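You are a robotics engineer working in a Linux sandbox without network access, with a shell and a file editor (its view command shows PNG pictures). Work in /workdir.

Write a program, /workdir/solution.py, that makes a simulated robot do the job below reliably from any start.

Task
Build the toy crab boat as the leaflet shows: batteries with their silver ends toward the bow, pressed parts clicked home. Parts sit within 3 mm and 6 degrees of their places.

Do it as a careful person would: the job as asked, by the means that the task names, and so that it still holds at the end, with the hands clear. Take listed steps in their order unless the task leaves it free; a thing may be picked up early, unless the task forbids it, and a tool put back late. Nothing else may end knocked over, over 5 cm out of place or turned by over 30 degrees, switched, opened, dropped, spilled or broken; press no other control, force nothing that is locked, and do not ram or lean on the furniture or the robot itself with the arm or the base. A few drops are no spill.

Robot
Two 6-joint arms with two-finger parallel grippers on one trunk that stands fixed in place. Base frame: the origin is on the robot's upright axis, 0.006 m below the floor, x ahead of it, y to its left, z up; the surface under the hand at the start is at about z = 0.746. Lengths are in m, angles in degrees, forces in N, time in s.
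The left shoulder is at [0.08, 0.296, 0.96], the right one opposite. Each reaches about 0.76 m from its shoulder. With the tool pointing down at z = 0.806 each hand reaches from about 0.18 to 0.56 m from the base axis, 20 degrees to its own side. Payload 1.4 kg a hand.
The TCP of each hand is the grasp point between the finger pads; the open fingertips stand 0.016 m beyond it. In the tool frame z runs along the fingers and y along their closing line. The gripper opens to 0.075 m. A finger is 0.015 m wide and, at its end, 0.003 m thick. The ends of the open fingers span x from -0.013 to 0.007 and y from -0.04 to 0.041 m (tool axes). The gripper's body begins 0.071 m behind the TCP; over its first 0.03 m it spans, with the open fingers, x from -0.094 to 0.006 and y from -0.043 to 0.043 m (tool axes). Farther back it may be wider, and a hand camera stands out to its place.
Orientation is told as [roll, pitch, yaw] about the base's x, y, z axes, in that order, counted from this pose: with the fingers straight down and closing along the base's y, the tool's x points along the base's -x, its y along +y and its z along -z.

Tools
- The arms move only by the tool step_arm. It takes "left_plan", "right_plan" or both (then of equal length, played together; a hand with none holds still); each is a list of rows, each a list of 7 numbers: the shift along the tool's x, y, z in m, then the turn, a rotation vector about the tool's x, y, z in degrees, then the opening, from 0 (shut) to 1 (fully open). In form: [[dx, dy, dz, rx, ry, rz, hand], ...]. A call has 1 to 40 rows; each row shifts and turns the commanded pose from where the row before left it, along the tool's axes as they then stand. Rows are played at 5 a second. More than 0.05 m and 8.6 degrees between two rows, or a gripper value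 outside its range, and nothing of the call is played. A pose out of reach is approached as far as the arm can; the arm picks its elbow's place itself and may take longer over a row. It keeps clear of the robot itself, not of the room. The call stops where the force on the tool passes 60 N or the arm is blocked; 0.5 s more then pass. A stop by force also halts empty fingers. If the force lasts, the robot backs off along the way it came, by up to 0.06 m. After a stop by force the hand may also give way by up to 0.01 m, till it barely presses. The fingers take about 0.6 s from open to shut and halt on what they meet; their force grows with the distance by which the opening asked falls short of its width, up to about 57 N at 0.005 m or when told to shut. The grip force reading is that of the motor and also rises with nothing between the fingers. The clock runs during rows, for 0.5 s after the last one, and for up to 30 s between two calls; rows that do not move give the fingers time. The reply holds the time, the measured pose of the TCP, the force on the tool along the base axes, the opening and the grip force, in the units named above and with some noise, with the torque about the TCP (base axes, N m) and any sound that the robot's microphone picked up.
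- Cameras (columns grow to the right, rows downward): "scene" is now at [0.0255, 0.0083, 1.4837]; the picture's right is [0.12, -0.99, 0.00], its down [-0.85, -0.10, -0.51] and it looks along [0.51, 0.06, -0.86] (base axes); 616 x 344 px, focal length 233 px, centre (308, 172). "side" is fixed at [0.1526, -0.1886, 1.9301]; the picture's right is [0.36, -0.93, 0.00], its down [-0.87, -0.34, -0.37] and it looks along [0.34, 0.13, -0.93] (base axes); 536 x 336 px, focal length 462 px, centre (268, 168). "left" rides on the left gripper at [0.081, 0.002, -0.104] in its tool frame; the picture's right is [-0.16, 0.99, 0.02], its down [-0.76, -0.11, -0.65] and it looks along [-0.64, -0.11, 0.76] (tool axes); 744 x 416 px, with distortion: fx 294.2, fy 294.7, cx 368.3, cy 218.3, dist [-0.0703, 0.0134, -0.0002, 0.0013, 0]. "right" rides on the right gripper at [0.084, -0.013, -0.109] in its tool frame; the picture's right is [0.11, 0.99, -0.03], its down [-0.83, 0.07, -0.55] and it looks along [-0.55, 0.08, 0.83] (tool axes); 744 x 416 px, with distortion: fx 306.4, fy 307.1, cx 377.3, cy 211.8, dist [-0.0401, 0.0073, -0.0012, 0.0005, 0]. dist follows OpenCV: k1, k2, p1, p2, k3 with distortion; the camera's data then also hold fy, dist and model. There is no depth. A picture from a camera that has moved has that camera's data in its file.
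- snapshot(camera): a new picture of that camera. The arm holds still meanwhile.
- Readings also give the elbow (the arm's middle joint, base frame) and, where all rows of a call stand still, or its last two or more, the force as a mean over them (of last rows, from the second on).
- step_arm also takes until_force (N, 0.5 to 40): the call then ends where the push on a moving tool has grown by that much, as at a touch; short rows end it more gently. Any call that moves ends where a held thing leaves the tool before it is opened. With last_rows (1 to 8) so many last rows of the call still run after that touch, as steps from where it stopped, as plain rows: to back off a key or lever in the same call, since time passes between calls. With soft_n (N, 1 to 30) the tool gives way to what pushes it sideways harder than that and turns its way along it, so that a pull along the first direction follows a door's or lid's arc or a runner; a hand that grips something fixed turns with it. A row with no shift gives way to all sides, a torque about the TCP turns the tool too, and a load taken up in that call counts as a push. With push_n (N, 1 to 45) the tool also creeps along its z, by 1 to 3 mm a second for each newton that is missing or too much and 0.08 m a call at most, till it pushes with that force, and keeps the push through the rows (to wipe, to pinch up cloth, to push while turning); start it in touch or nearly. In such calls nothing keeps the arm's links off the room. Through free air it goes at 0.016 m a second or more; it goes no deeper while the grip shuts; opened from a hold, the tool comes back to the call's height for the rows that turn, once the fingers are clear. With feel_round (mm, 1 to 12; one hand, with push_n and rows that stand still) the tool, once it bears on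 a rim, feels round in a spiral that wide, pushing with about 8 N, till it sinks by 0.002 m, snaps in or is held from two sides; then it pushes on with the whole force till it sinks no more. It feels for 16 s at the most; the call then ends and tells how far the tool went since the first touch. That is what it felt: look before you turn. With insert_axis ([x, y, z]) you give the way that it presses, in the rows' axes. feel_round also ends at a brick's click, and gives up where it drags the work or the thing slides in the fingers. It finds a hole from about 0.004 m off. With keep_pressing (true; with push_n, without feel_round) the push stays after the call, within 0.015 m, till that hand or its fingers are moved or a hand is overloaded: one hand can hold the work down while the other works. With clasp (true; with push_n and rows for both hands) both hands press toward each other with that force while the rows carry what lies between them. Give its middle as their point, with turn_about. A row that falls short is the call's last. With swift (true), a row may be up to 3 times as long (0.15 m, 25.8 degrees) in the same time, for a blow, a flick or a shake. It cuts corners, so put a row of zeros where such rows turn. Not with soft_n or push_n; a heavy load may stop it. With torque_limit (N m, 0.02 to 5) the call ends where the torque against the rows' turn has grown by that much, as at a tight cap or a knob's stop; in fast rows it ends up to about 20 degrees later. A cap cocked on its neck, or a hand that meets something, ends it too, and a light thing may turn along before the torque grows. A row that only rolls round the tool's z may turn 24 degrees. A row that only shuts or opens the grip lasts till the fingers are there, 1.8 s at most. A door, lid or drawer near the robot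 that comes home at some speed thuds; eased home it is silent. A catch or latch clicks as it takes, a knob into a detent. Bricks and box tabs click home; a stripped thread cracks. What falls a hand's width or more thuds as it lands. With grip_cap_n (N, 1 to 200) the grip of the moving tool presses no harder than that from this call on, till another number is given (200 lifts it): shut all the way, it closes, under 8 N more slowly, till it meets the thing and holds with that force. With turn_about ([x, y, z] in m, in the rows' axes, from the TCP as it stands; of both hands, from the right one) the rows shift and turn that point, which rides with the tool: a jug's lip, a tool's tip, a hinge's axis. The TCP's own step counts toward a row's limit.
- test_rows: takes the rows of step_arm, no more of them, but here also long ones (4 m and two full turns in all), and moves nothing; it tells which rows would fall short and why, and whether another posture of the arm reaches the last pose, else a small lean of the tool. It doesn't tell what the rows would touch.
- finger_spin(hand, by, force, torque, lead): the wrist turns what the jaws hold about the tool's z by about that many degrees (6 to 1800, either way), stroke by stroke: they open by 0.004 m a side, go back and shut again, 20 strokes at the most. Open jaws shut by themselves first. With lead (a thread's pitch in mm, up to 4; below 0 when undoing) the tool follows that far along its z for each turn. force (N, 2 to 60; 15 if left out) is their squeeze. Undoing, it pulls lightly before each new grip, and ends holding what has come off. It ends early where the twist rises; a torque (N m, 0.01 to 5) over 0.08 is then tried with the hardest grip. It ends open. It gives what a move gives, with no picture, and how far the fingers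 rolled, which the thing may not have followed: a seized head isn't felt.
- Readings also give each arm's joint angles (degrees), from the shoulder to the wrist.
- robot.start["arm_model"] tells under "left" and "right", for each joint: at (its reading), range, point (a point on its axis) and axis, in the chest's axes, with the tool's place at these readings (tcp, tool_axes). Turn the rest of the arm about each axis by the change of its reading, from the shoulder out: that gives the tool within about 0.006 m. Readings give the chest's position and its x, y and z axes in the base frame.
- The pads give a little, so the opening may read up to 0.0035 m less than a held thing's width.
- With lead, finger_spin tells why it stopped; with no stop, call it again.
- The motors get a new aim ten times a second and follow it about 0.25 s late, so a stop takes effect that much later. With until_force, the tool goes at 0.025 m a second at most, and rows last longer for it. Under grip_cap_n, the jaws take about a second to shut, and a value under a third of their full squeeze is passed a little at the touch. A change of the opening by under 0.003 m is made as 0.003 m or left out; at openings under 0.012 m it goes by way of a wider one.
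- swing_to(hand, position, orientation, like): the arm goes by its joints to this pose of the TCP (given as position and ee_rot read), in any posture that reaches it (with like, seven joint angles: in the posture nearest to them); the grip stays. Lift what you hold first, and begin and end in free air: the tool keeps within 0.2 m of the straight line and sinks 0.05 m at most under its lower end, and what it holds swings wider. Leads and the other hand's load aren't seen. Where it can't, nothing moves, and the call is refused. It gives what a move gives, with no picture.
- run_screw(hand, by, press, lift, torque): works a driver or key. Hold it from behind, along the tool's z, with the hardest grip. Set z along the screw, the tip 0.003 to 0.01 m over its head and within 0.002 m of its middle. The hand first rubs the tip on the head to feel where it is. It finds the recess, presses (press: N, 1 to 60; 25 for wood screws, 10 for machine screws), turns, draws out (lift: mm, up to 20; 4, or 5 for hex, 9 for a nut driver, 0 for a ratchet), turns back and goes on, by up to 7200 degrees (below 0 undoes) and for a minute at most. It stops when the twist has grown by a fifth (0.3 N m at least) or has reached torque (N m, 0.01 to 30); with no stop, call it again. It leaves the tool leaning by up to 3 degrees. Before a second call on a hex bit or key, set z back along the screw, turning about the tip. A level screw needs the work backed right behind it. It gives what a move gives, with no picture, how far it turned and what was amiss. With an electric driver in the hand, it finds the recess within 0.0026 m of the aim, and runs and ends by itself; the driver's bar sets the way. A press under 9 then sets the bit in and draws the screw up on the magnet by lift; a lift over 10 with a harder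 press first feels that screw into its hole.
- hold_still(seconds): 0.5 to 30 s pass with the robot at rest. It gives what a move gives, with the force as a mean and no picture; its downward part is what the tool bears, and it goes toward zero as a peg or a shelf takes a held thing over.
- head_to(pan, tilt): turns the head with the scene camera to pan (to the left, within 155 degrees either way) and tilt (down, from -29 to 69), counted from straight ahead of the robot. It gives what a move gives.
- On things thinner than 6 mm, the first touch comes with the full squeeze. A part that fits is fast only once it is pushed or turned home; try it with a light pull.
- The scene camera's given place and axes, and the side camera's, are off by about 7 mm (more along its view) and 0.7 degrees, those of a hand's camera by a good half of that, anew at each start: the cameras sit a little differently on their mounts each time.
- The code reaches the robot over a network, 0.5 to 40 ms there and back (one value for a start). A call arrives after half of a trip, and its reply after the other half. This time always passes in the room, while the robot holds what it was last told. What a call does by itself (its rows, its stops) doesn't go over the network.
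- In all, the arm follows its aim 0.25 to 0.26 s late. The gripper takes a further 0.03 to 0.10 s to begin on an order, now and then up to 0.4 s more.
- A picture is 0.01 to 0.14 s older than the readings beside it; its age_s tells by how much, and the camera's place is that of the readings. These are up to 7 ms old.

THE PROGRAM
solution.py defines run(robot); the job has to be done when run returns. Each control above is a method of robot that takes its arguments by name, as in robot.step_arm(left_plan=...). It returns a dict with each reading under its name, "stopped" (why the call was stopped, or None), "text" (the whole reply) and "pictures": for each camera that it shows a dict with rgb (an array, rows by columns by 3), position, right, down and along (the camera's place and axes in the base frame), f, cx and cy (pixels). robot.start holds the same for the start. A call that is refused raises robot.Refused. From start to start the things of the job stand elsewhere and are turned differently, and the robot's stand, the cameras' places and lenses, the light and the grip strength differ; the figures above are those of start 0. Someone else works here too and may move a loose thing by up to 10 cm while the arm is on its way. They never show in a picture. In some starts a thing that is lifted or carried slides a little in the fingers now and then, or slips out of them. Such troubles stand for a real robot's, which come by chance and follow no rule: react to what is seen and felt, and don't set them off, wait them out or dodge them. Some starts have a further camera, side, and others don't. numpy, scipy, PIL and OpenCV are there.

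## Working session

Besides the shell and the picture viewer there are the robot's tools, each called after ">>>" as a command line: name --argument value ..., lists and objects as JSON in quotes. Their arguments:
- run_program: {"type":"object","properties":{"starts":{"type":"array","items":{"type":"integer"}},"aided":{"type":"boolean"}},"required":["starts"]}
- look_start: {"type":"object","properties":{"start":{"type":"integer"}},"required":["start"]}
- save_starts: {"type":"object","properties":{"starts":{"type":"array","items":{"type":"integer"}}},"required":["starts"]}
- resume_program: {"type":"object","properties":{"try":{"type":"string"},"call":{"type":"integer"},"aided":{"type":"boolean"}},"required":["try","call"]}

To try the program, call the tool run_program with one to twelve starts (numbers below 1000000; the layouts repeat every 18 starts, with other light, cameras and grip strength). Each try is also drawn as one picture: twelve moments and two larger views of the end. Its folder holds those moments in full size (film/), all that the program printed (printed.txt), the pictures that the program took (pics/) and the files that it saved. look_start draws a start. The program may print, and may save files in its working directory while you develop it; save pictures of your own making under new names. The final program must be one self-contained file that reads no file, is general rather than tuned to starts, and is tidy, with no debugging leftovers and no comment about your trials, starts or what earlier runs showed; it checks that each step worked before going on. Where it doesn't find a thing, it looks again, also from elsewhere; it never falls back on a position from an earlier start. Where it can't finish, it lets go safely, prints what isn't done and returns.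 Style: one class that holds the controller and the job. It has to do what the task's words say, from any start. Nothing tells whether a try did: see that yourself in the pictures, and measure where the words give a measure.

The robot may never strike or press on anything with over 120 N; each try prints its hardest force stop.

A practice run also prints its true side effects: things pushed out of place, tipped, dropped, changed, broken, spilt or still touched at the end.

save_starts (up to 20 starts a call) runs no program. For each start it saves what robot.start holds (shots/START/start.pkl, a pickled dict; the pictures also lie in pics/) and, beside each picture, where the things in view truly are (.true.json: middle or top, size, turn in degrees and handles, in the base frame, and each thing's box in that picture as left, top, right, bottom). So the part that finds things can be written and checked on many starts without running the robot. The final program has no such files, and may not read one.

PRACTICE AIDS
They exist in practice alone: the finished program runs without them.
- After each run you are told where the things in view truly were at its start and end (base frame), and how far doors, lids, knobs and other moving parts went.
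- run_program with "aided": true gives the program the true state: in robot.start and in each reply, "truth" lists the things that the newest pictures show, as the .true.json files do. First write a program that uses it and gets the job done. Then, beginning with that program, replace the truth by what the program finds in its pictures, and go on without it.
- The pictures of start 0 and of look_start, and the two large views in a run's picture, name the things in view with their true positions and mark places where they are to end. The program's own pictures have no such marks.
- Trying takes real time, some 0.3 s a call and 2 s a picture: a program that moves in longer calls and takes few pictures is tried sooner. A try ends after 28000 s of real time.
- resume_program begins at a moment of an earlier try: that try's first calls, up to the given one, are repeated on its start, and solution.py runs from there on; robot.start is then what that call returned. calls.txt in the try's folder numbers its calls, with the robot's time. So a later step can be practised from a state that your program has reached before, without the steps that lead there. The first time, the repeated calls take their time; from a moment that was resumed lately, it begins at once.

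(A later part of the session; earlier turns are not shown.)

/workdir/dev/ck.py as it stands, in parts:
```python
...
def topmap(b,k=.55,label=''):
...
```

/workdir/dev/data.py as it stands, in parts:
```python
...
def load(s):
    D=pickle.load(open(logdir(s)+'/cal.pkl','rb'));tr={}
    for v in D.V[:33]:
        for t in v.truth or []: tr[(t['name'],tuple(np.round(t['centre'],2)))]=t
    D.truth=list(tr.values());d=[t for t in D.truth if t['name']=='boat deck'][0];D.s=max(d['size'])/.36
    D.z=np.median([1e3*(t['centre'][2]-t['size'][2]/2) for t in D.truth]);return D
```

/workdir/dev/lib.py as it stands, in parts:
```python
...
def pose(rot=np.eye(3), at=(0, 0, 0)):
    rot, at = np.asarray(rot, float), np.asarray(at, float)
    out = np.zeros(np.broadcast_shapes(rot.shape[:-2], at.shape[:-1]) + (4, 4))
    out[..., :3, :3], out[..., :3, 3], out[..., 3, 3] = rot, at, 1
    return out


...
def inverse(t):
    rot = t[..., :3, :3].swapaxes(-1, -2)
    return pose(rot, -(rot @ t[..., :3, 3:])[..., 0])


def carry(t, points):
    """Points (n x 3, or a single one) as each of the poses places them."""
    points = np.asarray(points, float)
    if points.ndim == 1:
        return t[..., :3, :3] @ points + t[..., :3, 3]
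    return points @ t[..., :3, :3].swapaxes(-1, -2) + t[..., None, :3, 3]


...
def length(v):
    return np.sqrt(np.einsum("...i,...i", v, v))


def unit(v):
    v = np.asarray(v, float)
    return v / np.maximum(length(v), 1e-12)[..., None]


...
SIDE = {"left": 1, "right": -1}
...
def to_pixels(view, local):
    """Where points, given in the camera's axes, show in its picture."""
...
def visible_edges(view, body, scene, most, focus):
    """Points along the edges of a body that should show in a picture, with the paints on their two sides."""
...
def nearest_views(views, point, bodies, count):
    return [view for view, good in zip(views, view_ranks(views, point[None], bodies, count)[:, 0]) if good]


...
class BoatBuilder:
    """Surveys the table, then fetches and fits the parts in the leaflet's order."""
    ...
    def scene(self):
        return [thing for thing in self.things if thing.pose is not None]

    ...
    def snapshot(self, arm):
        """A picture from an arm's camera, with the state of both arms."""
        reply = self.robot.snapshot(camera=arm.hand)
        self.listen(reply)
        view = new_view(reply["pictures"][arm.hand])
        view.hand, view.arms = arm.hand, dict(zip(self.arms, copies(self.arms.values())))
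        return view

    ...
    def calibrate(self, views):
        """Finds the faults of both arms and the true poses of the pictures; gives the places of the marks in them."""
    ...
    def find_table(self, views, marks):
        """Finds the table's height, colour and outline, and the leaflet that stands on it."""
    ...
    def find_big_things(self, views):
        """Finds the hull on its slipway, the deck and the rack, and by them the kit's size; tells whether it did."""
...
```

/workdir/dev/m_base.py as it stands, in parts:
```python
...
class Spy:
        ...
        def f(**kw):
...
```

```bash
cd /workdir; cat dev/ck.py dev/near.py dev/fm.py; ls runs/034_start18 | grep -v '^fit' | tr '\n' ' '; ls runs/034_start18/pics | head -8; cat runs/034_start18/pics/$(ls runs/034_start18/pics | grep json | sed -n 6p); dev/l1 034_start18 1812 1900 | head -30
```

```text
import os;os.environ.setdefault('OPENBLAS_NUM_THREADS','1')
import sys;sys.path.insert(0,'/workdir/dev')
from lib import *
import pickle,glob,time
np.set_printoptions(precision=1,suppress=True,linewidth=220)
def ck(run,n):
    b=BoatBuilder.__new__(BoatBuilder);vars(b).update(pickle.load(open(glob.glob('/workdir/runs/*'+run)[-1]+f'/ck{n}.pkl','rb')));return b
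def fake(n):
    b=pickle.load(open(glob.glob(f'/workdir/runs/01[234]_start{n}')[0]+'/b.pkl','rb'))
    b.things=[t if t.kind=='leaflet' else Record(**{**vars(new_thing(t.kind,b.scale,t.pose)),'sure':t.sure}) for t in b.things]
    for h,a in b.arms.items(): a.joints=a.aim=mirrored(h,PARKED);a.asked=a.opening=0
    return b
COL={'wood':(140,190,220),'brown':(50,80,120),'slipway':(40,70,110),'blue':(110,50,20),'oxide':(40,40,140),'black':(20,20,20),'white':(240,240,240),'lead':(90,90,90),'red':(30,30,220),'cell':(40,100,20),'green':(60,130,40),'net':(40,90,190),'orange':(30,110,250),'yellow':(30,190,230),'red lamp':(0,0,255),'green lamp':(0,220,0),'brass':(40,160,190),'any':(200,200,255)}
def topmap(b,k=.55,label=''):
    im=np.full((int(900*k),int(1500*k),3),170,np.uint8);px=lambda p:np.round(np.stack([(700-p[...,1])*k,(1000-p[...,0])*k],-1)).astype(np.int32)
    cv2.fillConvexPoly(im,px(b.top),(215,215,215));F=[];names=list(PAINTS)
    for t in b.scene():
        c=carry(t.pose,t.mesh.corners)[t.mesh.faces];F+=[(f[:,2].mean(),f,names[p]) for f,p in zip(c,t.mesh.paints)]
    for _,f,p in sorted(F,key=lambda x:x[0]): cv2.fillConvexPoly(im,px(f),COL.get(p,(150,150,150)))
    for a in b.arms.values():
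        for r in(690,750): cv2.circle(im,tuple(map(int,px(a.root[:3,3]))),int(r*k),(255,0,0),1)
    cv2.putText(im,str(label),(5,25),0,.9,(0,0,255),2);return im
def fake_views(n,b):
    _,V,_=pickle.load(open(glob.glob(f'/workdir/runs/01[234]_start{n}')[0]+'/cal2.pkl','rb'))
    for a in b.arms.values(): a.odds=paint_odds(a.white)
    for v in V:
        v.white,v.odds=b.arms[v.hand].white,b.arms[v.hand].odds
        for x in [v]+v.robot: x.pose=b.trunk.pose@x.pose
    return V
# near.py RUN ck n... : hand balls nearest to things, in fitN
from ck import *
b=ck(sys.argv[1],sys.argv[2]);d=glob.glob('/workdir/runs/*'+sys.argv[1])[-1]
for n in sys.argv[3:]:
    F=pickle.load(open(f'{d}/fit{n}.pkl','rb'));v=F.views[0];a=b.arms[v.hand];R=v.robot[:3] if v.hand=='left' else v.robot[-3:];tool=R[0].pose;op=2*length((R[1].pose-tool)[:3,3])
    o=obstacles_of([new_thing(k,F.scale,p) for k,p,me,*_ in F.things if not me]);B=hand_balls(a,op);r=o[0].query(carry(tool,B[:,:3]))[0]-B[:,3]
    print(n,solve_arm(a.root,tool),*['%s %.1f'%(B[k][r[k].argmin()],r[k].min()) for k in (B[:,3]<3,(B[:,3]>=3)&(B[:,3]<12),B[:,3]>=12)])
import sys,cv2,numpy as np,glob
# fm.py RUN cols n1 n2 ... : mosaic of fitN.jpg
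d=glob.glob('/workdir/runs/*'+sys.argv[1])[-1];cols=int(sys.argv[2]);T=[]
for n in sys.argv[3:]:
    im=cv2.imread(f'{d}/fit{n}.jpg')
    for i in range(im.shape[1]//330):
        t=im[:,330*i:330*i+330].copy();cv2.putText(t,n,(3,16),0,.55,(0,0,255),2);T.append(t)
T+=[0*T[0]]*(-len(T)%cols);cv2.imwrite('/workdir/dev/v.png',np.vstack([np.hstack(T[i:i+cols]) for i in range(0,len(T),cols)]))
calls.txt ck1222.pkl ck1301.pkl ck1357.pkl ck1429.pkl ck1505.pkl ck1523.pkl ck1567.pkl ck1600.pkl ck1684.pkl ck1716.pkl ck176.pkl ck1812.pkl ck248.pkl ck263.pkl ck316.pkl ck331.pkl ck376.pkl ck455.pkl ck483.pkl ck508.pkl ck537.pkl ck556.pkl ck685.pkl ck70.pkl ck732.pkl ck760.pkl ck803.pkl film film.png log.txt pics plays.txt printed.txt solution.py 000_left.json
000_left.png
000_right.json
000_right.png
000_scene.json
000_scene.png
000_side.json
000_side.png
{"position": [0.5002, 0.2395, 1.1421], "right": [-0.9637, -0.1076, -0.2444], "down": [-0.1053, 0.9942, -0.0219], "along": [0.2455, 0.0046, -0.9694], "f": 290.3, "cx": 391.8, "cy": 206.7, "fy": 290.1, "dist": [-0.0508, 0.0115, -0.0005, 0.0018, 0], "model": "radial", "age_s": 0.034}1812 refit [64 65] [469 577] mv [0.1 0.2 -0.2] 0.4 c [0.1 -0.2 -0] [-0.4 0 0.2] [-0.2 -0.3 0.2]
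1812 misfit [-0.4 0.3 -0.5 -0.3 0.4 -0.1]
1812 ===== wheelhouse True
1812 ===== roof
1821 search 14 2 None
1824 search 50 3 None
1833 search 140 6 None
1842 search 120 7 None
1851 search 120 7 0.35
1857 search 14 2 0.35
1866 search 120 7 None
1875 search 120 7 None
1884 search 120 7 None
1893 search 120 7 None
```

```bash
cd /workdir; cat src/45_find.py
```

```text
# ---------------------------------------------------------------- finding things

# From here on places count from the table: z is 0 on its top, while x and y are about those of the robot.
TABLE = Record(kind="table", mesh=mesh_of([block("table", 500, -50, 900, 1700, -20, -4)]), pose=np.eye(4))
BIG = ("hull on slipway", "hull", "slipway", "deck", "rack")
SHADES = np.stack(np.meshgrid(*[np.arange(2, 256, 4, dtype=np.float32)] * 3, indexing="ij"), -1).reshape(-1, 3)


def grid(low, high, step, z=0.0):
    x, y = np.meshgrid(np.arange(low[0], high[0], step), np.arange(low[1], high[1], step), indexing="ij")
    return np.stack([x, y, 0.0 * x + z], -1)


def plane_pose(points, share):
    """The nearly level plane that has the given share of the points below it."""
    rows = np.c_[points[:, :2] - (500, 0), np.ones(len(points))]
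    plane = np.array([0, 0, np.quantile(points[:, 2], share)])
    for blur in np.geomspace(15, 4, 60):
        off = points[:, 2] - rows @ plane
        weight = np.where(off > 0, share, 1 - share) / np.maximum(abs(off), 0.2) / (1 + (off / blur / 2) ** 4)
        plane = np.linalg.solve(rows.T @ (rows * weight[:, None]) + np.diag([300, 300, 0]), rows.T @ (weight * points[:, 2]))
    return shift(500, 0, plane[2]) @ nudge([0, 0, 0, plane[1], -plane[0], 0]) @ shift(-500)


def find_leaflet(marks, rng):
    """The leaning board behind the work, as a solid wedge, from the marks of its print."""
    marks = marks[(abs(marks[:, 0] - 800) < 260) & (abs(marks[:, 1]) < 750) & (abs(marks[:, 2] - 170) < 160)]
    if len(marks) < 20:
        return None
    a, b, c = marks[rng.integers(len(marks), size=(3, 600))]
    normals = unit(np.cross(b - a, c - a))
    on = (abs(normals @ marks.T - dot(normals, a)[:, None]) < 3) & (abs(abs(normals[:, 2:]) - 0.5) < 0.25)
    sheet = marks[on[on.sum(1).argmax()]]
    if len(sheet) < 20:
        return None
    normal = np.linalg.svd(sheet - sheet.mean(0), full_matrices=False)[2][2]
    normal *= np.sign(normal[2])
    back = -unit(normal * (1, 1, 0))
    place = pose(at=back * (normal @ sheet.mean(0)) / (normal @ back)) @ turn(Z, heading(back))
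    along = np.sort(carry(inverse(place), sheet)[:, 1])
    along = max(np.split(along, np.flatnonzero(np.diff(along) > 70) + 1), key=len)
    lean = 310 * normal[2] / length(normal[:2])
    wedge = slab("any", [(0, 0), (lean + 30, 0), (lean + 30, 310), (lean, 310)], -along[-1] - 25, 25 - along[0], ALONG_Y)
    return Record(kind="leaflet", mesh=mesh_of([wedge]), pose=place, fitted=False)


def silhouette(view, bodies):
    """The pixels that bodies cover."""
    mask = np.zeros(view.rgb.shape[:2], np.uint8)
    for body in bodies:
        into = inverse(view.pose) @ body.pose
        corners = carry(into, body.mesh.corners)
        faces = body.mesh.faces
        faces = faces[(dot(body.mesh.normals @ into[:3, :3].T, corners[faces[:, 0]]) < 0) & (corners[faces, 2] > 2).all(1)]
        for triangle in np.round(to_pixels(view, corners)).astype(np.int32)[faces]:
            cv2.fillConvexPoly(mask, triangle, 1)
    return cv2.dilate(mask, np.ones((5, 5), np.uint8)) > 0


def in_sight(view, points, bodies, border=4):
    """Which points a picture shows, with none of the bodies and nothing of the robot in front of them."""
    local = carry(inverse(view.pose), points)
    seen = (local[:, 2] > 30) & in_picture(view, to_pixels(view, local), border)
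    eye = view.pose[:3, 3]
    seen[seen] = cast(eye, unit(points[seen] - eye), bodies + view.robot)[0] > length(local[seen]) - 1
    return seen


def table_white(views):
    """The table's colour in one camera's pictures."""
    points = grid((330, -550), (700, 450), 15).reshape(-1, 3)
    colours = np.vstack([sample(view.rgb, to_pixels(view, carry(inverse(view.pose), points)))[in_sight(view, points, [])]
                         for view in views]).astype(float)
    return np.median(colours[colours.min(1) > 0.72 * colours.max(1)], 0)


def paint_odds(white):
    """For each paint and colour, the log odds in front of the table, of the big things and of the room."""
    tints = tint(SHADES, white)
    odds = np.array([np.exp(-0.5 * paint_distance(tints, number)) / np.prod(paint[3:], dtype=np.float32) + 25
                     for number, paint in enumerate(PAINTS.values())])
    kit = sum(share * odds[PAINT[name]] for name, share in
              (("wood", .6), ("slipway", .1), ("table", .1), ("brown", .1), ("blue", .05), ("black", .05)))
    table = 12 + odds[PAINT["table"]] * (0.2 + np.exp(-0.5 * (tints[:, 0] / 0.12) ** 2))
    return np.hstack([np.log(odds / table), np.log(odds / kit),
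                      np.log(odds / 100).clip(max=0.3), 0 * odds[:, :1]]).clip(-3, 3)


def index_colours(view, top, scene):
    """Notes for each pixel its column in paint_odds and the doubled direction of the edges near it.

    The robot, and the small things that are known, count for nothing."""
    big = [body for body in scene if body.kind in BIG]
    small = [body for body in scene if body.kind in DESIGNS and body.kind not in BIG]
    rows, columns = view.rgb.shape[:2]
    ways = to_rays(view, grid((1.5, 1.5), (columns, rows), 4)[..., :2].swapaxes(0, 1)) @ view.pose[:3, :3].T
    ground = view.pose[:3, 3] + ways * view.pose[2, 3] / np.maximum(-ways[:, 2:], 1e-3)
    room = cv2.resize(inside(top, ground).reshape(rows // 4, -1), (columns, rows)) < 0
    room |= silhouette(view, [body for body in scene if body.kind == "leaflet"])
    code = (view.rgb >> 2).astype(np.int32) @ np.int32([4096, 64, 1])
    code += len(SHADES) * np.where(silhouette(view, big), 1, 2 * room)
    code[silhouette(view, view.robot + small)] = code[[0, -1]] = code[:, [0, -1]] = 3 * len(SHADES)
    slope = cv2.Sobel(view.rgb, cv2.CV_32F, 1, 0) + 1j * cv2.Sobel(view.rgb, cv2.CV_32F, 0, 1)
    grain = -(slope ** 2).sum(2) / ((abs(slope) ** 2).sum(2) + 9000) * (code < 2 * len(SHADES))
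    grain = cv2.GaussianBlur(np.float32(np.dstack([grain.real, grain.imag])), None, 2)
    view.code, view.grain = code, np.int8(127 * grain)


def pixel_cells(view, local):
    rows, columns = view.code.shape
    pixels = (to_pixels(view, local) + 0.5).astype(np.int32)
    return pixels[..., 1].clip(0, rows - 1), pixels[..., 0].clip(0, columns - 1)


def paint_votes(view, local, paints):
    return view.odds[paints, view.code[pixel_cells(view, local)]]


def edge_votes(view, local, along):
    """How well the picture's edges run along the given directions, at points in the camera's axes."""
    x, y = np.moveaxis(unit(along[..., :2] * local[..., 2:] - local[..., :2] * along[..., 2:]), -1, 0)
    grain = view.grain[pixel_cells(view, local)]
    return (grain[..., 0] * (x * x - y * y) + grain[..., 1] * (2 * x * y)) / 127


def bare_share(views, points, bodies, darkest):
    """For each point, the share of its pictures in which it has the table's colour; nan where none shows it."""
    bare, total = np.zeros(len(points)), np.zeros(len(points))
    for view in views:
        seen = in_sight(view, points, bodies)
        local = carry(inverse(view.pose), points[seen])
        tints = tint(sample(view.rgb, to_pixels(view, local)), view.white)
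        bare[seen] += ((tints[:, 0] > darkest) & (length(tints[:, 1:]) < 0.035)) / length(local) ** 2
        total[seen] += 1 / length(local) ** 2
    return bare / np.where(total > 0, total, np.nan)


def find_table_top(views):
    """The corners of the table's top."""
    points = grid((100, -1000), (1000, 900), 10)
    bare = bare_share(views, points.reshape(-1, 3), [], -0.4).reshape(points.shape[:2]) > 0.7
    patches = ndimage.label(ndimage.binary_opening(bare, iterations=2))[0]
    sizes = np.bincount(patches.ravel()) * (np.arange(patches.max() + 1) > 0)
    inner = np.bincount(patches[(abs(points[..., 0] - 550) < 200) & (abs(points[..., 1] + 50) < 450)], minlength=len(sizes))
    return cv2.boxPoints(cv2.minAreaRect(np.float32(points[((sizes > 0) & (inner > 100))[patches], :2]))).astype(float)


def inside(corners, points):
    """How far points lie inside a convex outline."""
    sides = unit(np.roll(corners, -1, 0) - corners)[:, ::-1] * (-1, 1)
    sides *= np.sign(dot(sides, corners.mean(0) - corners))[:, None]
    return (points[..., :2] @ sides.T - dot(sides, corners)).min(-1)


def ground_under(points, bodies):
    """The height of the highest surface over each point, and the index of its body."""
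    heights, owners = np.zeros(len(points)), np.full(len(points), -1)
    for number, body in enumerate(bodies):
        eye = carry(body.pose, body.mesh.middle) + 4000 * Z
        ways = unit(points * (1, 1, 0) + 20 * Z - eye)
        tops = eye[2] + ways[:, 2] * cast(eye, ways, [body])[0]
        owners[tops > heights] = number
        heights = np.maximum(heights, tops)
    return heights, owners


def view_ranks(views, points, bodies, count):
    """For each view and point, whether it is among the nearest so many views that show the point."""
    far = np.array([np.where(in_sight(view, points, bodies, 8), length(points - view.pose[:3, 3]), np.inf)
                    for view in views])
    return (far.argsort(0).argsort(0) < count) & np.isfinite(far)


def nearest_views(views, point, bodies, count):
    return [view for view, good in zip(views, view_ranks(views, point[None], bodies, count)[:, 0]) if good]


def rough_score(views, chosen, mesh, poses, count):
    """How much of the pictures a shape explains by its colours and creases, for groups of poses and their views."""
    points, faces = surface_points(mesh, count)
    a, b = mesh.corners[mesh.edges[mesh.marked].T]
    run = np.cumsum(length(b - a))
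    spacing = 2 * run[-1] / count
    steps = np.arange(spacing / 2, run[-1] * (15 < mesh.radius < 90), spacing)
    edge = np.searchsorted(run, steps)
    along = unit(b - a)[edge]
    points = np.float32(np.vstack([points, b[edge] - (run[edge] - steps)[:, None] * along]))
    beside = mesh.normals[mesh.beside[mesh.marked][edge].T]
    score = np.zeros(poses.shape[:2])
    for view, groups in zip(views, chosen):
        for group in np.array_split(np.flatnonzero(groups), groups.sum() * poses.shape[1] * count // 60000 + 1):
            into = np.float32(inverse(view.pose) @ poses[group])
            local, eye = carry(into, points), -(unit(into[..., None, :3, 3]) @ into[..., :3, :3])[..., 0, :]
            colours = paint_votes(view, local[..., :count, :], mesh.paints[faces])
            edges = edge_votes(view, local[..., count:, :], along @ into[..., :3, :3].swapaxes(-1, -2))
            score[group] += dot(np.maximum(eye @ mesh.normals[faces].T, 0), colours) * mesh.areas.sum() / count
            score[group] += dot(np.maximum(eye @ beside[0].T, eye @ beside[1].T) > 0, edges) * spacing * min(mesh.radius - 8, 25)
    return score / np.maximum(chosen.sum(0), 1)[:, None]


def painted_spots(views, chosen, mesh, spots, most):
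    """The indices of the spots round which the pictures show most of a shape's colours."""
    votes = np.zeros(len(spots))
    for view, good in zip(views, chosen):
        local = carry(inverse(view.pose), spots[good] + 6 * Z)
        votes[good] += paint_votes(view, local[:, None], np.unique(mesh.paints)).max(1)
        votes[good] += length(view.grain[pixel_cells(view, local)] / 30)
    votes = np.r_[np.maximum(votes / np.maximum(chosen.sum(0), 1), 0) ** 2, 0]
    return np.argsort(-votes[cKDTree(spots).query(spots, 21, distance_upper_bound=10)[1]].sum(1))[:most]


def likely_poses(views, thing, spots, bodies, rests, rng, count, lean):
    """The poses over the spots in which the thing's colours best match the pictures, and their scores."""
    mesh, big, long = thing.mesh, thing.kind in BIG, thing.mesh.radius > 55
    chosen = view_ranks(views, spots + 10 * Z, bodies, 8 if long else 4)
    if not big:
        kept = painted_spots(views, chosen, mesh, spots, 100 * count)
        spots, chosen = spots[kept], chosen[:, kept]
    yaws, same = turn(Z, np.arange(0, 360, 10 if long else 18)), lookalikes(thing, 30)
    poses = pose(at=spots)[:, None] @ pairs(yaws, rests)
    score = rough_score(views, chosen, mesh, poses, 120 if long else 50)
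    starts = []
    for _ in range(2 * count):
        spot, way = np.unravel_index(score.argmax(), score.shape)
        starts.append((spot, way))
        rivals = sum(length(spots[other] - spots[spot]) < min(1.5 * mesh.radius, 70) for other, lying in starts
                     if lying % len(rests) == way % len(rests))
        alike = apart(poses[0, :, None], poses[0, way] @ same)[1].min(1) < 40
        alike[way % len(rests)::len(rests)] |= rivals > 4
        score[np.ix_(length(spots - spots[spot]) < min(1.5 * mesh.radius, 60), alike)] = -np.inf
    poses, chosen = poses[tuple(np.transpose(starts))], chosen[:, [spot for spot, _ in starts]]
    for size in (1, 1, 0.6, 0.4, 0.25):
        steps = rng.normal(size=(40, 6)) * size * [3 + 4 * big, 3 + 4 * big, lean / 4, *np.radians([lean, lean, 10 - 6 * long])]
        steps[0] = 0
        middles = pose(at=carry(poses, mesh.middle))
        tries = middles[:, None] @ nudge(steps) @ (inverse(middles) @ poses)[:, None]
        score = rough_score(views, chosen, mesh, tries, 500 if long else 250)
        poses, score = tries[np.arange(len(tries)), score.argmax(1)], score.max(1)
    order = []
    for number in np.argsort(-score):
        far, turned = apart(poses[order, None] @ same @ shift(*mesh.middle), poses[number] @ shift(*mesh.middle))
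        if len(order) < count and not ((far < 2 + 6 * big) & (turned < 18)).any():
            order.append(number)
    return poses[order], score[order]


def copies(views):
    return [Record(**vars(view)) for view in views]


def levelled(thing, place):
    """The pose nearest to a given one in which a thing lies as it would on a level top."""
    ups = (thing.rests[:, 2, :3] @ lookalikes(thing, 2)[:, :3, :3]).reshape(-1, 3) @ place[:3, :3].T
    middle = pose(at=carry(place, thing.mesh.middle))
    place = middle @ pose(Rotation.align_vectors([Z], [ups[ups[:, 2].argmax()]])[0].as_matrix()) @ inverse(middle) @ place
    lowest = carry(place, thing.mesh.corners)[:, 2].min()
    return shift(z=-lowest * (lowest < 3)) @ place


def fitted(views, thing, place, scene, lean=0, stretch=1e-6):
    """A rough pose of a thing, fitted to the edges in the nearest pictures; it leans only if that fits clearly better."""
    big, trial = thing.kind in BIG, Record(mesh=thing.mesh, pose=place)
    near = copies(nearest_views(views, carry(place, thing.mesh.middle) + 3 * Z, scene, 10 if big else 6))
    raised = carry(place, thing.mesh.corners)[:, 2].min() > 2 and not big
    spread = upright_spread(place, 10 if big else 4, 3 if raised or lean or big else 1.2, max(lean, 1), 15)
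    fit = fit_edges(near, scene + [trial, TABLE], [trial], [([trial], spread)] + camera_movers(near),
                    (20, 12, 6, 3) if big else (6, 3), stretch, lights=LIGHTS[:4 if raised else 1])
    score = fit.scores[0] * all(apart(body.pose, trial.pose)[0] > 10 for body in scene if body.kind == thing.kind)
    flat = lean and fitted(views, thing, levelled(thing, trial.pose), scene)
    return flat if flat and flat.score > score - 0.06 else Record(pose=trial.pose, score=score, grown=fit.grown)


def best_mimic(views, thing, found, scene, lean):
    """Of the poses in which a thing has much the same outline, the one that fits best."""
    return max([found] + [fitted(views, thing, place, scene, lean) for place in found.pose @ thing.mimics],
               key=lambda one: one.score)


def find_thing(views, thing, spots, scene, rests, rng, count=8, lean=0, stretch=1e-6):
    """The best of a thing's likely poses, or None if none fits the pictures' edges."""
    big, best, merit = thing.kind in BIG, None, 0
    for place, rough in zip(*likely_poses(views, thing, spots, scene, rests, rng, count, lean)) if len(spots) else ():
        if rough <= 0 or merit > (0.5 if big else 0.72) * rough ** 0.2:
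            break
        fit = fitted(views, thing, place, scene, lean, stretch)
        if fit.score * rough ** 0.2 > merit:
            best, merit = fit, fit.score * rough ** 0.2
    for swing in ((180, 0) if big else (0, 90, 180, 90, 15, -15)) if best else ():
        middle = pose(at=carry(best.pose, thing.mesh.middle))
        if big or best.score < 0.62:
            fit = fitted(views, thing, middle @ turn(Z, swing) @ inverse(middle) @ best.pose, scene, lean, stretch)
            best = max(best, fit, key=lambda one: one.score)
    best = best and best_mimic(views, thing, best, scene, lean)
    return best if best and best.score > 0.33 else None


def open_spots(views, top, scene, low, high, step):
    """Places on the table or the rack where the pictures show something that isn't known yet."""
    points = grid(low, high, step)
    flat = points.reshape(-1, 3)
    heights, owners = ground_under(flat, scene)
    on_rack = np.array([body.kind == "rack" for body in scene] + [False])[owners]
    usable = ((heights < 10) & ~np.array([body.kind == "deck" for body in scene] + [False])[owners] | on_rack)
    usable &= inside(top, flat) > 0
    flat[:, 2] = np.where(on_rack, np.minimum(heights, 7), heights)
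    covered = np.zeros(len(flat), bool)
    covered[usable] = bare_share(views, flat[usable] + 4 * Z, scene, -0.23) < 0.4
    covered = ndimage.binary_dilation(covered.reshape(points.shape[:2])).ravel()
    return flat[covered & usable]
```

```bash
cd /workdir; ls runs/034_start18/pics | grep png | sed -n 4,9p; head -5 runs/034_start18/plays.txt; head -8 runs/034_start18/calls.txt | cut -c1-100; sed -n 1,60p src/30_mesh.py; grep -n "def new_view" -A14 src/20_camera.py
```

```text
000_side.png
007_left.png
010_left.png
012_left.png
014_left.png
017_left.png
2 set_fingers left 39.553 -9.389 89.503 70.987 0.123 1.465 40.0 -10.0 90.0 70.0 0.0 0.0 39.779 -9.391 89.504 70.692 0.078 0.29 40.0 -10.0 90.0 70.0 0.0 0.0 2.5 -0.4 1.3 0.0
4 set_fingers right -39.583 -10.586 90.324 71.293 -0.232 3.816 -40.0 -10.0 90.0 70.0 -0.0 -0.0 -39.839 -10.482 90.29 70.683 -0.248 0.206 -40.0 -10.0 90.0 70.0 -0.0 -0.0 0.1 0.0 -0.7 0.0
5 survey left 39.779 -9.391 89.504 70.692 0.078 0.29 40.0 -10.0 90.0 70.0 0.0 0.0 44.478 19.497 98.752 79.791 -34.169 54.577 45.0 20.0 100.0 80.0 -35.0 55.0 0.3 -0.5 0.6 0.0
7 survey left 44.478 19.497 98.752 79.791 -34.169 54.577 45.0 20.0 100.0 80.0 -35.0 55.0 10.193 39.008 60.233 76.135 -39.223 84.389 10.0 40.0 60.0 75.0 -40.0 85.0 -4.8 -1.3 -2.3 0.0
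9 survey left 10.193 39.008 60.233 76.135 -39.223 84.389 10.0 40.0 60.0 75.0 -40.0 85.0 39.272 -4.262 104.309 70.655 -30.702 104.623 40.0 -5.0 105.0 70.0 -30.0 105.0 2.6 1.4 2.0 0.0
1 1.5 s swing_to
2 3.2 s step_arm
3 4.2 s swing_to
4 5.9 s step_arm
5 9.6 s step_arm
6 9.6 s snapshot
7 12.1 s step_arm
8 12.1 s snapshot
# ---------------------------------------------------------------- meshes

PAINTS = {
    "any": (0, 0, 0, 9, 9, 9),
    "robot": (0, 0, 0, 9, 9, 9),
    "table": (-0.18, 0.004, 0.007, 0.21, 0.02, 0.015),
    "wood": (-0.32, 0.078, 0.13, 0.36, 0.063, 0.015),
    "brown": (-0.89, 0.1, 0.109, 0.53, 0.081, 0.015),
    "slipway": (-0.98, 0.087, 0.129, 0.51, 0.04, 0.023),
    "spar": (-0.67, 0.125, 0.16, 0.34, 0.063, 0.015),
    "blue": (-1.04, 0.045, 0.017, 0.36, 0.044, 0.044),
    "oxide": (-0.88, 0.257, 0.151, 0.42, 0.097, 0.017),
    "black": (-1.22, 0.092, 0.115, 0.52, 0.12, 0.032),
    "white": (-0.0, 0.018, 0.019, 0.3, 0.038, 0.015),
    "shade": (-0.57, 0.02, 0.039, 0.35, 0.02, 0.015),
    "steel": (-0.32, 0.006, 0.004, 0.38, 0.02, 0.015),
    "lead": (-0.68, 0.007, 0.002, 0.43, 0.02, 0.015),
    "brass": (-0.53, 0.065, 0.183, 0.46, 0.083, 0.041),
    "red": (-0.65, 0.322, 0.169, 0.28, 0.089, 0.022),
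    "cell": (-1.05, -0.136, 0.042, 0.42, 0.05, 0.016),
    "green": (-0.7, -0.116, 0.042, 0.27, 0.043, 0.015),
    "net": (-0.85, 0.218, 0.205, 0.38, 0.068, 0.021),
    "orange": (-0.34, 0.186, 0.144, 0.38, 0.19, 0.015),
    "yellow": (-0.59, 0.108, 0.216, 0.25, 0.05, 0.018),
    "rope": (-0.13, 0.033, 0.087, 0.22, 0.033, 0.015),
    "glass": (-1.17, -0.007, -0.004, 0.52, 0.031, 0.016),
    "red lamp": (-0.66, 0.403, 0.204, 0.23, 0.098, 0.029),
    "green lamp": (-0.65, -0.26, 0.077, 0.29, 0.064, 0.02),
}
PAINT = {name: number for number, name in enumerate(PAINTS)}
PAINT_TABLE = np.array(list(PAINTS.values()), np.float32)
ALONG_X, ALONG_Y = turn(Y, 90), turn(X, 90)


def loft(rings, paints, at=np.eye(4), hollow=False):
    """A skin over rings of corners, capped at both ends or, if hollow, closed from the last ring to the first.

    There is one paint for all, one for each band, or one for each facet."""
    rings = np.array(rings, float)
    count, size = rings.shape[:2]
    here = np.arange(count * size).reshape(count, size)
    ahead, bands = np.roll(here, -1, 1), count if hollow else count - 1
    a, b, c, d = here[:bands], ahead[:bands], np.roll(ahead, -1, 0)[:bands], np.roll(here, -1, 0)[:bands]
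    paints = np.vectorize(PAINT.get)(paints)
    paints = np.broadcast_to(paints[:, None] if paints.ndim == 1 else paints, a.shape)
    faces, colours = [np.stack([a, b, c], -1), np.stack([a, c, d], -1)], [paints, paints]
    if not hollow:
        hub = np.full(size, count * size)
        faces += [np.stack([hub, ahead[0], here[0]], -1)[None], np.stack([hub + 1, here[-1], ahead[-1]], -1)[None]]
        colours += [paints[:1], paints[-1:]]
    corners = np.vstack([*rings, rings[0].mean(0), rings[-1].mean(0)])
    return carry(at, corners), np.vstack(faces).reshape(-1, 3), np.vstack(colours).ravel()


def oblong(long, wide, z):
    return [(a * long / 2, b * wide / 2, z) for a, b in ((1, 1), (-1, 1), (-1, -1), (1, -1))]


def block(paint, x, y, long, wide, low, high):
    return loft([oblong(long, wide, low), oblong(long, wide, high)], paint, shift(x, y))
8:def new_view(picture):
9-    """A picture with its lens and the pose that the robot gives for it."""
10-    return Record(rgb=np.ascontiguousarray(picture["rgb"], np.uint8), pose=camera_pose(picture),
11-                  focal=np.array([picture["f"], picture.get("fy", picture["f"])], float),
12-                  centre=np.array([picture["cx"], picture["cy"]], float) - 0.5,
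13-                  dist=np.array(picture.get("dist", np.zeros(5)), float))
14-
15-
16-def to_pixels(view, local):
17-    """Where points, given in the camera's axes, show in its picture."""
18-    flat = np.clip(local[..., :2] / np.maximum(local[..., 2:], 1e-3), -3, 3)
19-    x, y = flat[..., 0], flat[..., 1]
20-    k1, k2, p1, p2, _ = view.dist
21-    r2 = x * x + y * y
22-    near = np.minimum(r2, 3.0)
```

```bash
cd /workdir; cat src/40_edges.py
```

```text
# ---------------------------------------------------------------- fitting shapes to pictures

# The room's light, and that light as the boat's wood throws it back.
LIGHTS = np.array([(1, 1, 1), (.8, .74, .68), (.6, .52, .42), (.45, .33, .2)])


def tint(rgb, white):
    """Brightness, redness and yellowness of colours, where white is the table's colour."""
    red, green, blue = np.moveaxis(rgb / np.float32(white), -1, 0)
    total = red + green + blue + 0.3
    return np.stack([np.log(total / 3.3), (red - green) / total, ((red + green) / 2 - blue) / total], -1)


def paint_distance(tints, paints):
    """Squared distance of tints from paints, in units of each paint's spread."""
    hue = unit(PAINT_TABLE[:, 1:3] + 1e-6).astype(np.float32)[paints]
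    off, spread = tints - PAINT_TABLE[paints, :3], PAINT_TABLE[paints, 3:]
    return ((off[..., 0] / spread[..., 0]) ** 2 + (dot(off[..., 1:], hue) / spread[..., 1]) ** 2
            + ((off[..., 1] * hue[..., 1] - off[..., 2] * hue[..., 0]) / spread[..., 2]) ** 2)


def cast(eye, ways, bodies):
    """What rays from one point meet first: its distance, normal, paint and the body's index (-1 for none)."""
    nearness, normal = np.full(len(ways), 1e-6), np.zeros((len(ways), 3))
    paint, owner = np.zeros(len(ways), int), np.full(len(ways), -1)
    for number, body in enumerate(bodies):
        mesh, rot = body.mesh, body.pose[:3, :3]
        origin = (eye - body.pose[:3, 3]) @ rot
        toward = mesh.middle - origin
        reach = toward @ toward - mesh.radius ** 2
        rays = np.flatnonzero(ways @ (rot @ toward) > np.sqrt(reach)) if reach > 0 else np.arange(len(ways))
        if not len(rays):
            continue
        corners = mesh.corners - origin
        height = dot(mesh.normals, corners[mesh.faces[:, 0]])
        front = np.flatnonzero(height < -1e-6)
        if not len(front):
            continue
        triangles, local = corners[mesh.faces[front].T], (ways[rays] @ rot).astype(np.float32)
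        near = local @ (mesh.normals[front] / height[front, None]).T.astype(np.float32)
        for side in unit(np.cross(triangles, triangles[[1, 2, 0]])).astype(np.float32):
            near *= local @ side.T <= 1e-6
        face = near.argmax(1)
        near = near[np.arange(len(rays)), face]
        closer = near > nearness[rays]
        rays, face = rays[closer], front[face[closer]]
        nearness[rays], normal[rays], paint[rays], owner[rays] = near[closer], mesh.normals[face] @ rot.T, mesh.paints[face], number
    return 1 / nearness, normal, paint, owner


def visible_edges(view, body, scene, most, focus):
    """Points along the edges of a body that should show in a picture, with the paints on their two sides."""
    mesh, to_camera, eye = body.mesh, inverse(view.pose) @ body.pose, view.pose[:3, 3]
    corners = carry(to_camera, mesh.corners)
    facing = (dot(mesh.normals @ to_camera[:3, :3].T, corners[mesh.faces[:, 0]]) < 0)[mesh.beside].sum(1)
    chosen = (facing == 1) | (mesh.marked & (facing == 2))
    edges = mesh.edges[chosen]
    a, b = corners[edges.T]
    run = np.cumsum(np.r_[0, length(unit(a) - unit(b)) * view.focal[0]])
    steps = np.arange(0.7, run[-1], max(2.0, run[-1] / most / 4))
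    edge = np.searchsorted(run, steps) - 1
    share = (steps - run[edge]) / np.diff(run)[edge]
    points, along = a[edge] + share[:, None] * (b - a)[edge], unit(b - a)[edge]
    kept = np.flatnonzero((points[:, 2] > 25) & in_picture(view, to_pixels(view, points), 4))
    if focus is not None:
        kept = kept[length(carry(view.pose, points[kept]) - focus) < 75]
    kept = kept[np.linspace(0, len(kept), min(most, len(kept)), endpoint=False).astype(int)]
    points, along = points[kept], along[kept]
    sight, aside = unit(points), unit(np.cross(points, along)) / view.focal[0]
    ways = unit(sight + np.array([0, -1.3, 1.3])[:, None, None] * aside).reshape(-1, 3) @ view.pose[:3, :3].T
    reach, normal, paint, _ = (np.reshape(x, (3, len(points)) + x.shape[1:]) for x in cast(eye, ways, scene + view.robot))
    shows = (paint[1] != paint[2]) | (dot(normal[1], normal[2]) < 0.85)
    own = mesh.paints[mesh.beside[chosen][edge[kept]]]
    shows &= (facing[chosen][edge[kept]] == 1) | (np.sort(own, 1) == np.sort(paint[1:].T, 1)).all(1)
    shows &= (reach[0] > length(points) - 0.5) & (paint != PAINT["robot"]).all(0)
    contrast = length((PAINT_TABLE[paint[1, shows], :3] - PAINT_TABLE[paint[2, shows], :3]) * (1.5, 8, 8)).clip(0.4, 1)
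    return Record(points=carry(inverse(to_camera), points[shows]), along=along[shows] @ to_camera[:3, :3], contrast=contrast,
                  paints=paint[1:, shows].T, ends=edges[edge[kept[shows]]], share=share[kept[shows]])


def edge_candidates(view, place, edges, reach, lights):
    """Searches the picture across each edge point: the search lines, and where and how well edges fit on them."""
    to_camera = inverse(view.pose) @ place
    pixels = to_pixels(view, carry(to_camera, edges.points))
    along = unit(to_pixels(view, carry(to_camera, edges.points + 0.05 * edges.along)) - pixels)
    across = along[:, ::-1] * (-1, 1)
    steps = np.arange(-2 * int(reach) - 5, 2 * int(reach) + 6) / 2
    line = pixels[:, None] + steps[:, None] * across[:, None]
    colour = sum(sample(view.rgb, line + offset * along[:, None]).astype(np.float32) for offset in (-1, 0, 1)) / 3
    slope = length(colour[:, 4:] + colour[:, 3:-1] - colour[:, 1:-3] - colour[:, :-4]) / 3
    before, peak, after = slope[:, :-2], slope[:, 1:-1], slope[:, 2:]
    tints = tint(colour, view.white * lights[:, None, None])
    worth = (peak > before) * (peak >= after) * peak ** 2 / (peak ** 2 + (2.5 + length(colour[:, 3:-3]) / 45) ** 2)
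    for side, part in enumerate((tints[:, :, :-6], tints[:, :, 6:])):
        worth = worth * (0.1 + 0.9 / (1 + (paint_distance(part, edges.paints[:, side, None]).min(0) / 12) ** 2))
    offset = steps[3:-3] + np.clip((after - before) / np.maximum(2 * (2 * peak - before - after), 1e-3), -1, 1) / 2
    best = np.argsort(-worth, 1)[:, :4]
    return across, dot(pixels, across)[:, None] + np.take_along_axis(offset, best, 1), np.take_along_axis(worth, best, 1)


def edge_errors(line, blur):
    """For each edge point: how far off the picture's edge is, its weight, its fit, and its gradient in space."""
    view = line.view
    local = carry(inverse(view.pose) @ line.body.pose, line.edges.points * line.stretch)
    probes = dot(to_pixels(view, local + np.vstack([np.zeros(3), 0.01 * np.eye(3)])[:, None]), line.across)
    off = line.spots - probes[0][:, None]
    like = line.worth * np.exp(-0.5 * (off / blur) ** 2)
    total = like.sum(1)
    return (like * off).sum(1) / (total + 1e-9), total / (total + 0.25), like.max(1), local, 100 * (probes[1:] - probes[0]).T


def fit_edges(views, scene, bodies, movers, reaches=(6, 3), stretch=1e-6, focus=None, lights=LIGHTS[:1]):
    """Moves things and cameras till the edges of the bodies meet the pictures'; gives how well each body fits.

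    A mover is a list of things and views that move as one, and the covariance of the first one's pose, about
    its middle and along its own axes. The first body may also grow by stretch. Of the others, only the edges
    near the focus count."""
    size, grown = 1 + 6 * len(movers), 1.0
    prior, moved = np.linalg.inv(block_diag(stretch ** 2, *[spread for _, spread in movers])), np.zeros(size)
    for reach in reaches:
        lines = []
        for view, body in itertools.product(views, bodies):
            first = body is bodies[0]
            edges = visible_edges(view, body, scene, 900 if body.mesh.radius > 40 else 300, None if first else focus)
            if len(edges.points) > 3:
                edges.points = edges.points * (grown if first else 1)
                across, spots, worth = edge_candidates(view, body.pose, edges, reach, lights)
                lines.append(Record(view=view, body=body, edges=edges, across=across, spots=spots, worth=worth, stretch=1.0))
        for blur in np.geomspace(max(reach / 2, 1), max(reach / 5, 0.7), 5):
            normal, pull = prior.copy(), -prior @ moved
            pivots = [group[0].pose @ shift(*group[0].mesh.middle) if hasattr(group[0], "mesh") else group[0].pose
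                      for group, _ in movers]
            for line in lines:
                line.error, line.weight, line.fit, local, gradient = edge_errors(line, blur)
                rows = np.zeros((len(local), size))
                if line.body is bodies[0]:
                    rows[:, 0] = dot(gradient, local - carry(inverse(line.view.pose), line.body.pose[:3, 3]))
                for number, (group, _) in enumerate(movers):
                    sign = among(line.body, group) - among(line.view, group)
                    if sign:
                        into = inverse(pivots[number]) @ line.view.pose
                        push = sign * gradient @ into[:3, :3].T
                        rows[:, 1 + 6 * number:7 + 6 * number] = np.hstack([push, np.cross(carry(into, local), push)])
                weight = line.weight / blur ** 2 / (1 + line.weight.sum() / 150)
                normal, pull = normal + rows.T @ (rows * weight[:, None]), pull + rows.T @ (weight * line.error)
            change = np.linalg.solve(normal, pull)
            moved, grown = moved + change, grown * (1 + change[0])
            for line in lines:
                line.stretch *= 1 + change[0] * (line.body is bodies[0])
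            for (group, _), pivot, step in zip(movers, pivots, nudge(change[1:].reshape(-1, 6))):
                for one in group:
                    one.pose = nudge(six_of(pivot @ step @ inverse(pivot) @ one.pose))
    fits, counts = np.zeros((2, len(bodies)))
    for line in lines:
        own = np.array([line.body is body for body in bodies])
        fits, counts = fits + own * (line.fit @ line.edges.contrast), counts + own * line.edges.contrast.sum()
    return Record(scores=fits / (counts + 8), counts=counts, grown=grown, lines=lines)


def place_all(things, places):
    for thing, place in zip(things, places):
        thing.pose = place


def camera_movers(views):
    return [([view], view.slack) for view in views]


def upright_spread(place, level, height, lean, swing):
    """A pose's covariance along its own axes, from spreads that are given about the room's vertical."""
    into = np.kron(np.eye(2), place[:3, :3].T)
    return into @ np.diag([level, level, height, *np.radians([lean, lean, swing])]) ** 2 @ into.T


def swivel_spread(mesh, point, axis, degrees):
    """The covariance of a thing's pose that comes of its turning about one of its own lines."""
    twist = np.radians(degrees) * np.r_[np.cross(axis, mesh.middle - point), axis]
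    return np.outer(twist, twist)
```

```bash
cd /workdir; ls runs/034_start18/pics/*.png | wc -l; grep -c snapshot runs/034_start18/calls.txt; ls runs/034_start18/pics | grep png | tr '\n' ' ' | cut -c1-900
```

```text
383
379
000_left.png 000_right.png 000_scene.png 000_side.png 007_left.png 010_left.png 012_left.png 014_left.png 017_left.png 019_left.png 022_left.png 024_left.png 027_left.png 029_left.png 031_left.png 034_left.png 036_left.png 038_left.png 041_left.png 043_left.png 047_right.png 050_right.png 052_right.png 054_right.png 057_right.png 059_right.png 062_right.png 064_right.png 067_right.png 069_right.png 071_right.png 074_right.png 076_right.png 078_right.png 081_right.png 083_right.png 089_left.png 1008_left.png 1009_right.png 1025_left.png 1026_right.png 102_left.png 1037_left.png 1038_right.png 103_right.png 1049_left.png 1050_right.png 1066_left.png 1067_right.png 1078_left.png 1079_right.png 1090_left.png 1091_right.png 1105_left.png 1106_right.png 1117_left.png 1118_right.png 1130_left.png 1131_right.png 1148_left.png 1149_right.png 1160_left.png 1161_right.png 116_left.png 1172_left.png
```

```bash
cd /workdir; cat >> dev/ck.py <<'E'
def rundir(run): return glob.glob('/workdir/runs/*'+run)[-1]
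def pictures(run):
    "call number -> picture file"
    d=rundir(run);F=sorted((f for f in glob.glob(d+'/pics/*.png') if '/000_' not in f),key=os.path.getmtime)
    return dict(zip([int(l.split()[0]) for l in open(d+'/calls.txt') if 'snapshot' in l],F))
def picture(f):
    import json;return {**json.load(open(f[:-3]+'json')),'rgb':cv2.imread(f)[...,::-1]}
def plays(run): return {int(w[0]):(w[1],w[2],np.array(w[3:],float)) for w in map(str.split,open(rundir(run)+'/plays.txt'))}
def survey_of(run):
    d=rundir(run);f=d+'/cal2.pkl'
    if not os.path.exists(f):
        st=pickle.load(open('/workdir/shots/0/start.pkl','rb'));st['pictures']={h:picture(d+f'/pics/000_{h}.png') for h in SIDE};b=BoatBuilder(Record(start=st));V=[];PI=pictures(run)
        for n,(w,h,x) in plays(run).items():
            if n>70: break
            a=b.arms[h];a.joints,a.aim,a.opening,a.asked=x[12:18],x[18:24],x[27],0
            if n+1 in PI: b.robot.snapshot=lambda camera:{'text':'','pictures':{camera:picture(PI[n+1])}};V.append(b.snapshot(a))
        M=b.calibrate(V);b.robot=b.reply=None;pickle.dump((b,V,M),open(f,'wb'))
    return pickle.load(open(f,'rb'))
def cropv(v,at,size,n,bodies=(),scene=()):
    a=np.array(at)-v.pose[:3,3];d=length(a);a=a/d;r=unit(np.cross(a,Z));W=pose(np.stack([r,np.cross(a,r),a],1),v.pose[:3,3]);f=n*d/size
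    y,x=np.mgrid[:n,:n];uv=to_pixels(v,carry(inverse(v.pose)@W,np.stack([(x-n/2)/f,(y-n/2)/f,1+0*x],-1))).astype(np.float32)
    im=(255*(cv2.remap(v.rgb,uv,None,cv2.INTER_CUBIC)/255)**.8).astype(np.uint8)
    for body in bodies:
        p=carry(inverse(W)@body.pose,visible_edges(v,body,list(scene) or list(bodies),300,None).points)
        for q in p[:,:2]/p[:,2:]*f+n/2: abs(q).max()<3000 and cv2.circle(im,(int(q[0]*16),int(q[1]*16)),8,(0,255,255),-1,cv2.LINE_AA,4)
    return im[...,::-1].copy()
E
cat > dev/t1.py <<'E'
from ck import *
import lib
R=[]
for run,at in (('034_start18',(722,-497,10)),('034_start34',(683,312,10))):
    b,V,M=survey_of(run);b.find_table(V,M);b.find_big_things(V)
    print(b.top.round(), [ (t.kind,t.pose[:3,3]) for t in b.things])
    pickle.dump((b,V),open('/tmp/'+run+'.pkl','wb'))
    N=nearest_views(V,np.array(at,float),[],4);print(len(nearest_views(V,np.array(at,float),b.scene(),9)))
    R.append(np.hstack([cropv(v,at,250,300) for v in N]+[cv2.resize(topmap(b),(500,300))]))
cv2.imwrite('v.png',np.vstack(R))
E
cd dev; python3 t1.py
```

```text
Traceback (most recent call last):
  File "/workdir/dev/t1.py", line 5, in <module>
    b,V,M=survey_of(run);b.find_table(V,M);b.find_big_things(V)
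                         ~~~~~~~~~~~~^^^^^
  File "/workdir/dev/lib.py", line 2065, in find_table
    plane = plane_pose(marks[(abs(marks - (520, -50, 750)) < (230, 520, 45)).all(1)], 0.04)
  File "/workdir/dev/lib.py", line 971, in plane_pose
    plane = np.array([0, 0, np.quantile(points[:, 2], share)])
                            ~~~~~~~~~~~^^^^^^^^^^^^^^^^^^^^^
IndexError: index -1 is out of bounds for axis 0 with size 0
```

View /workdir/dev/v.png

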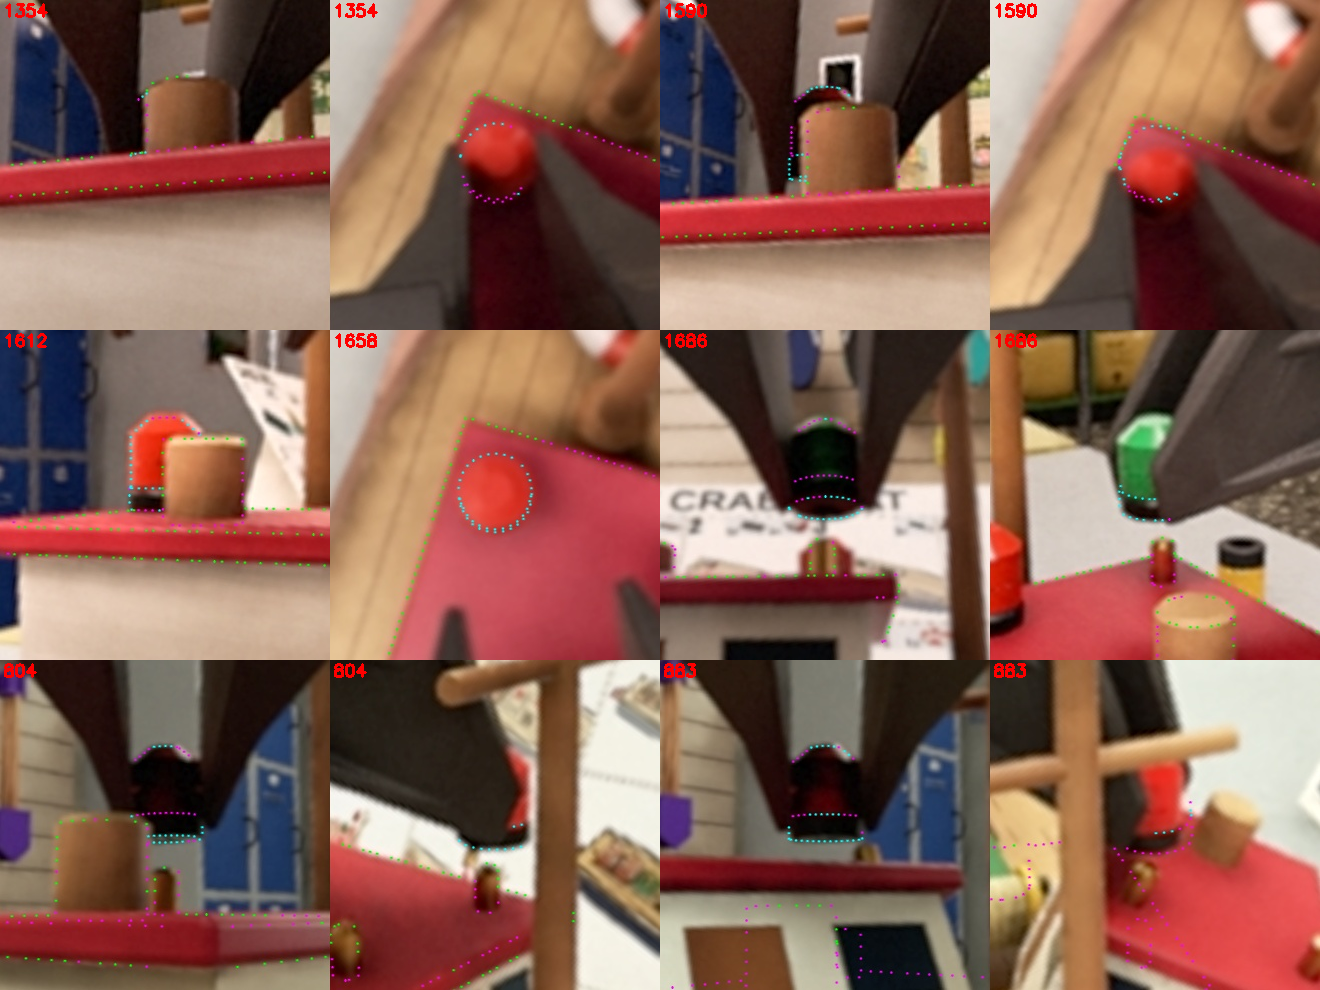

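```bash
cd /workdir/dev; sed -i "s/key=os.path.getmtime)/key=lambda f:int(os.path.basename(f).split('_')[0]))/" ck.py; rm ../runs/034_*/cal2.pkl; python3 t1.py 2>&1 | tail -20
```

```text
[[ 174.  548.]
 [ 356. -636.]
 [1044. -530.]
 [ 862.  653.]] [('leaflet', array([735.7, 111. ,   0.5])), ('hull', array([544.2, -16.8,   0. ])), ('slipway', array([544.2, -16.8,   0. ])), ('deck', array([335.1, -50.9,  -0.2])), ('rack', array([534.3, 347.2,   0.1]))]
9
[[ 179.  495.]
 [ 273. -701.]
 [1002. -644.]
 [ 908.  552.]] [('leaflet', array([681.1,  57.7,   0.4])), ('hull', array([504.6, -97. ,   0.1])), ('slipway', array([504.6, -97. ,   0.1])), ('deck', array([ 346.3, -137. ,   -0.2])), ('rack', array([514.8, 255.8,  -0.2]))]
9
```

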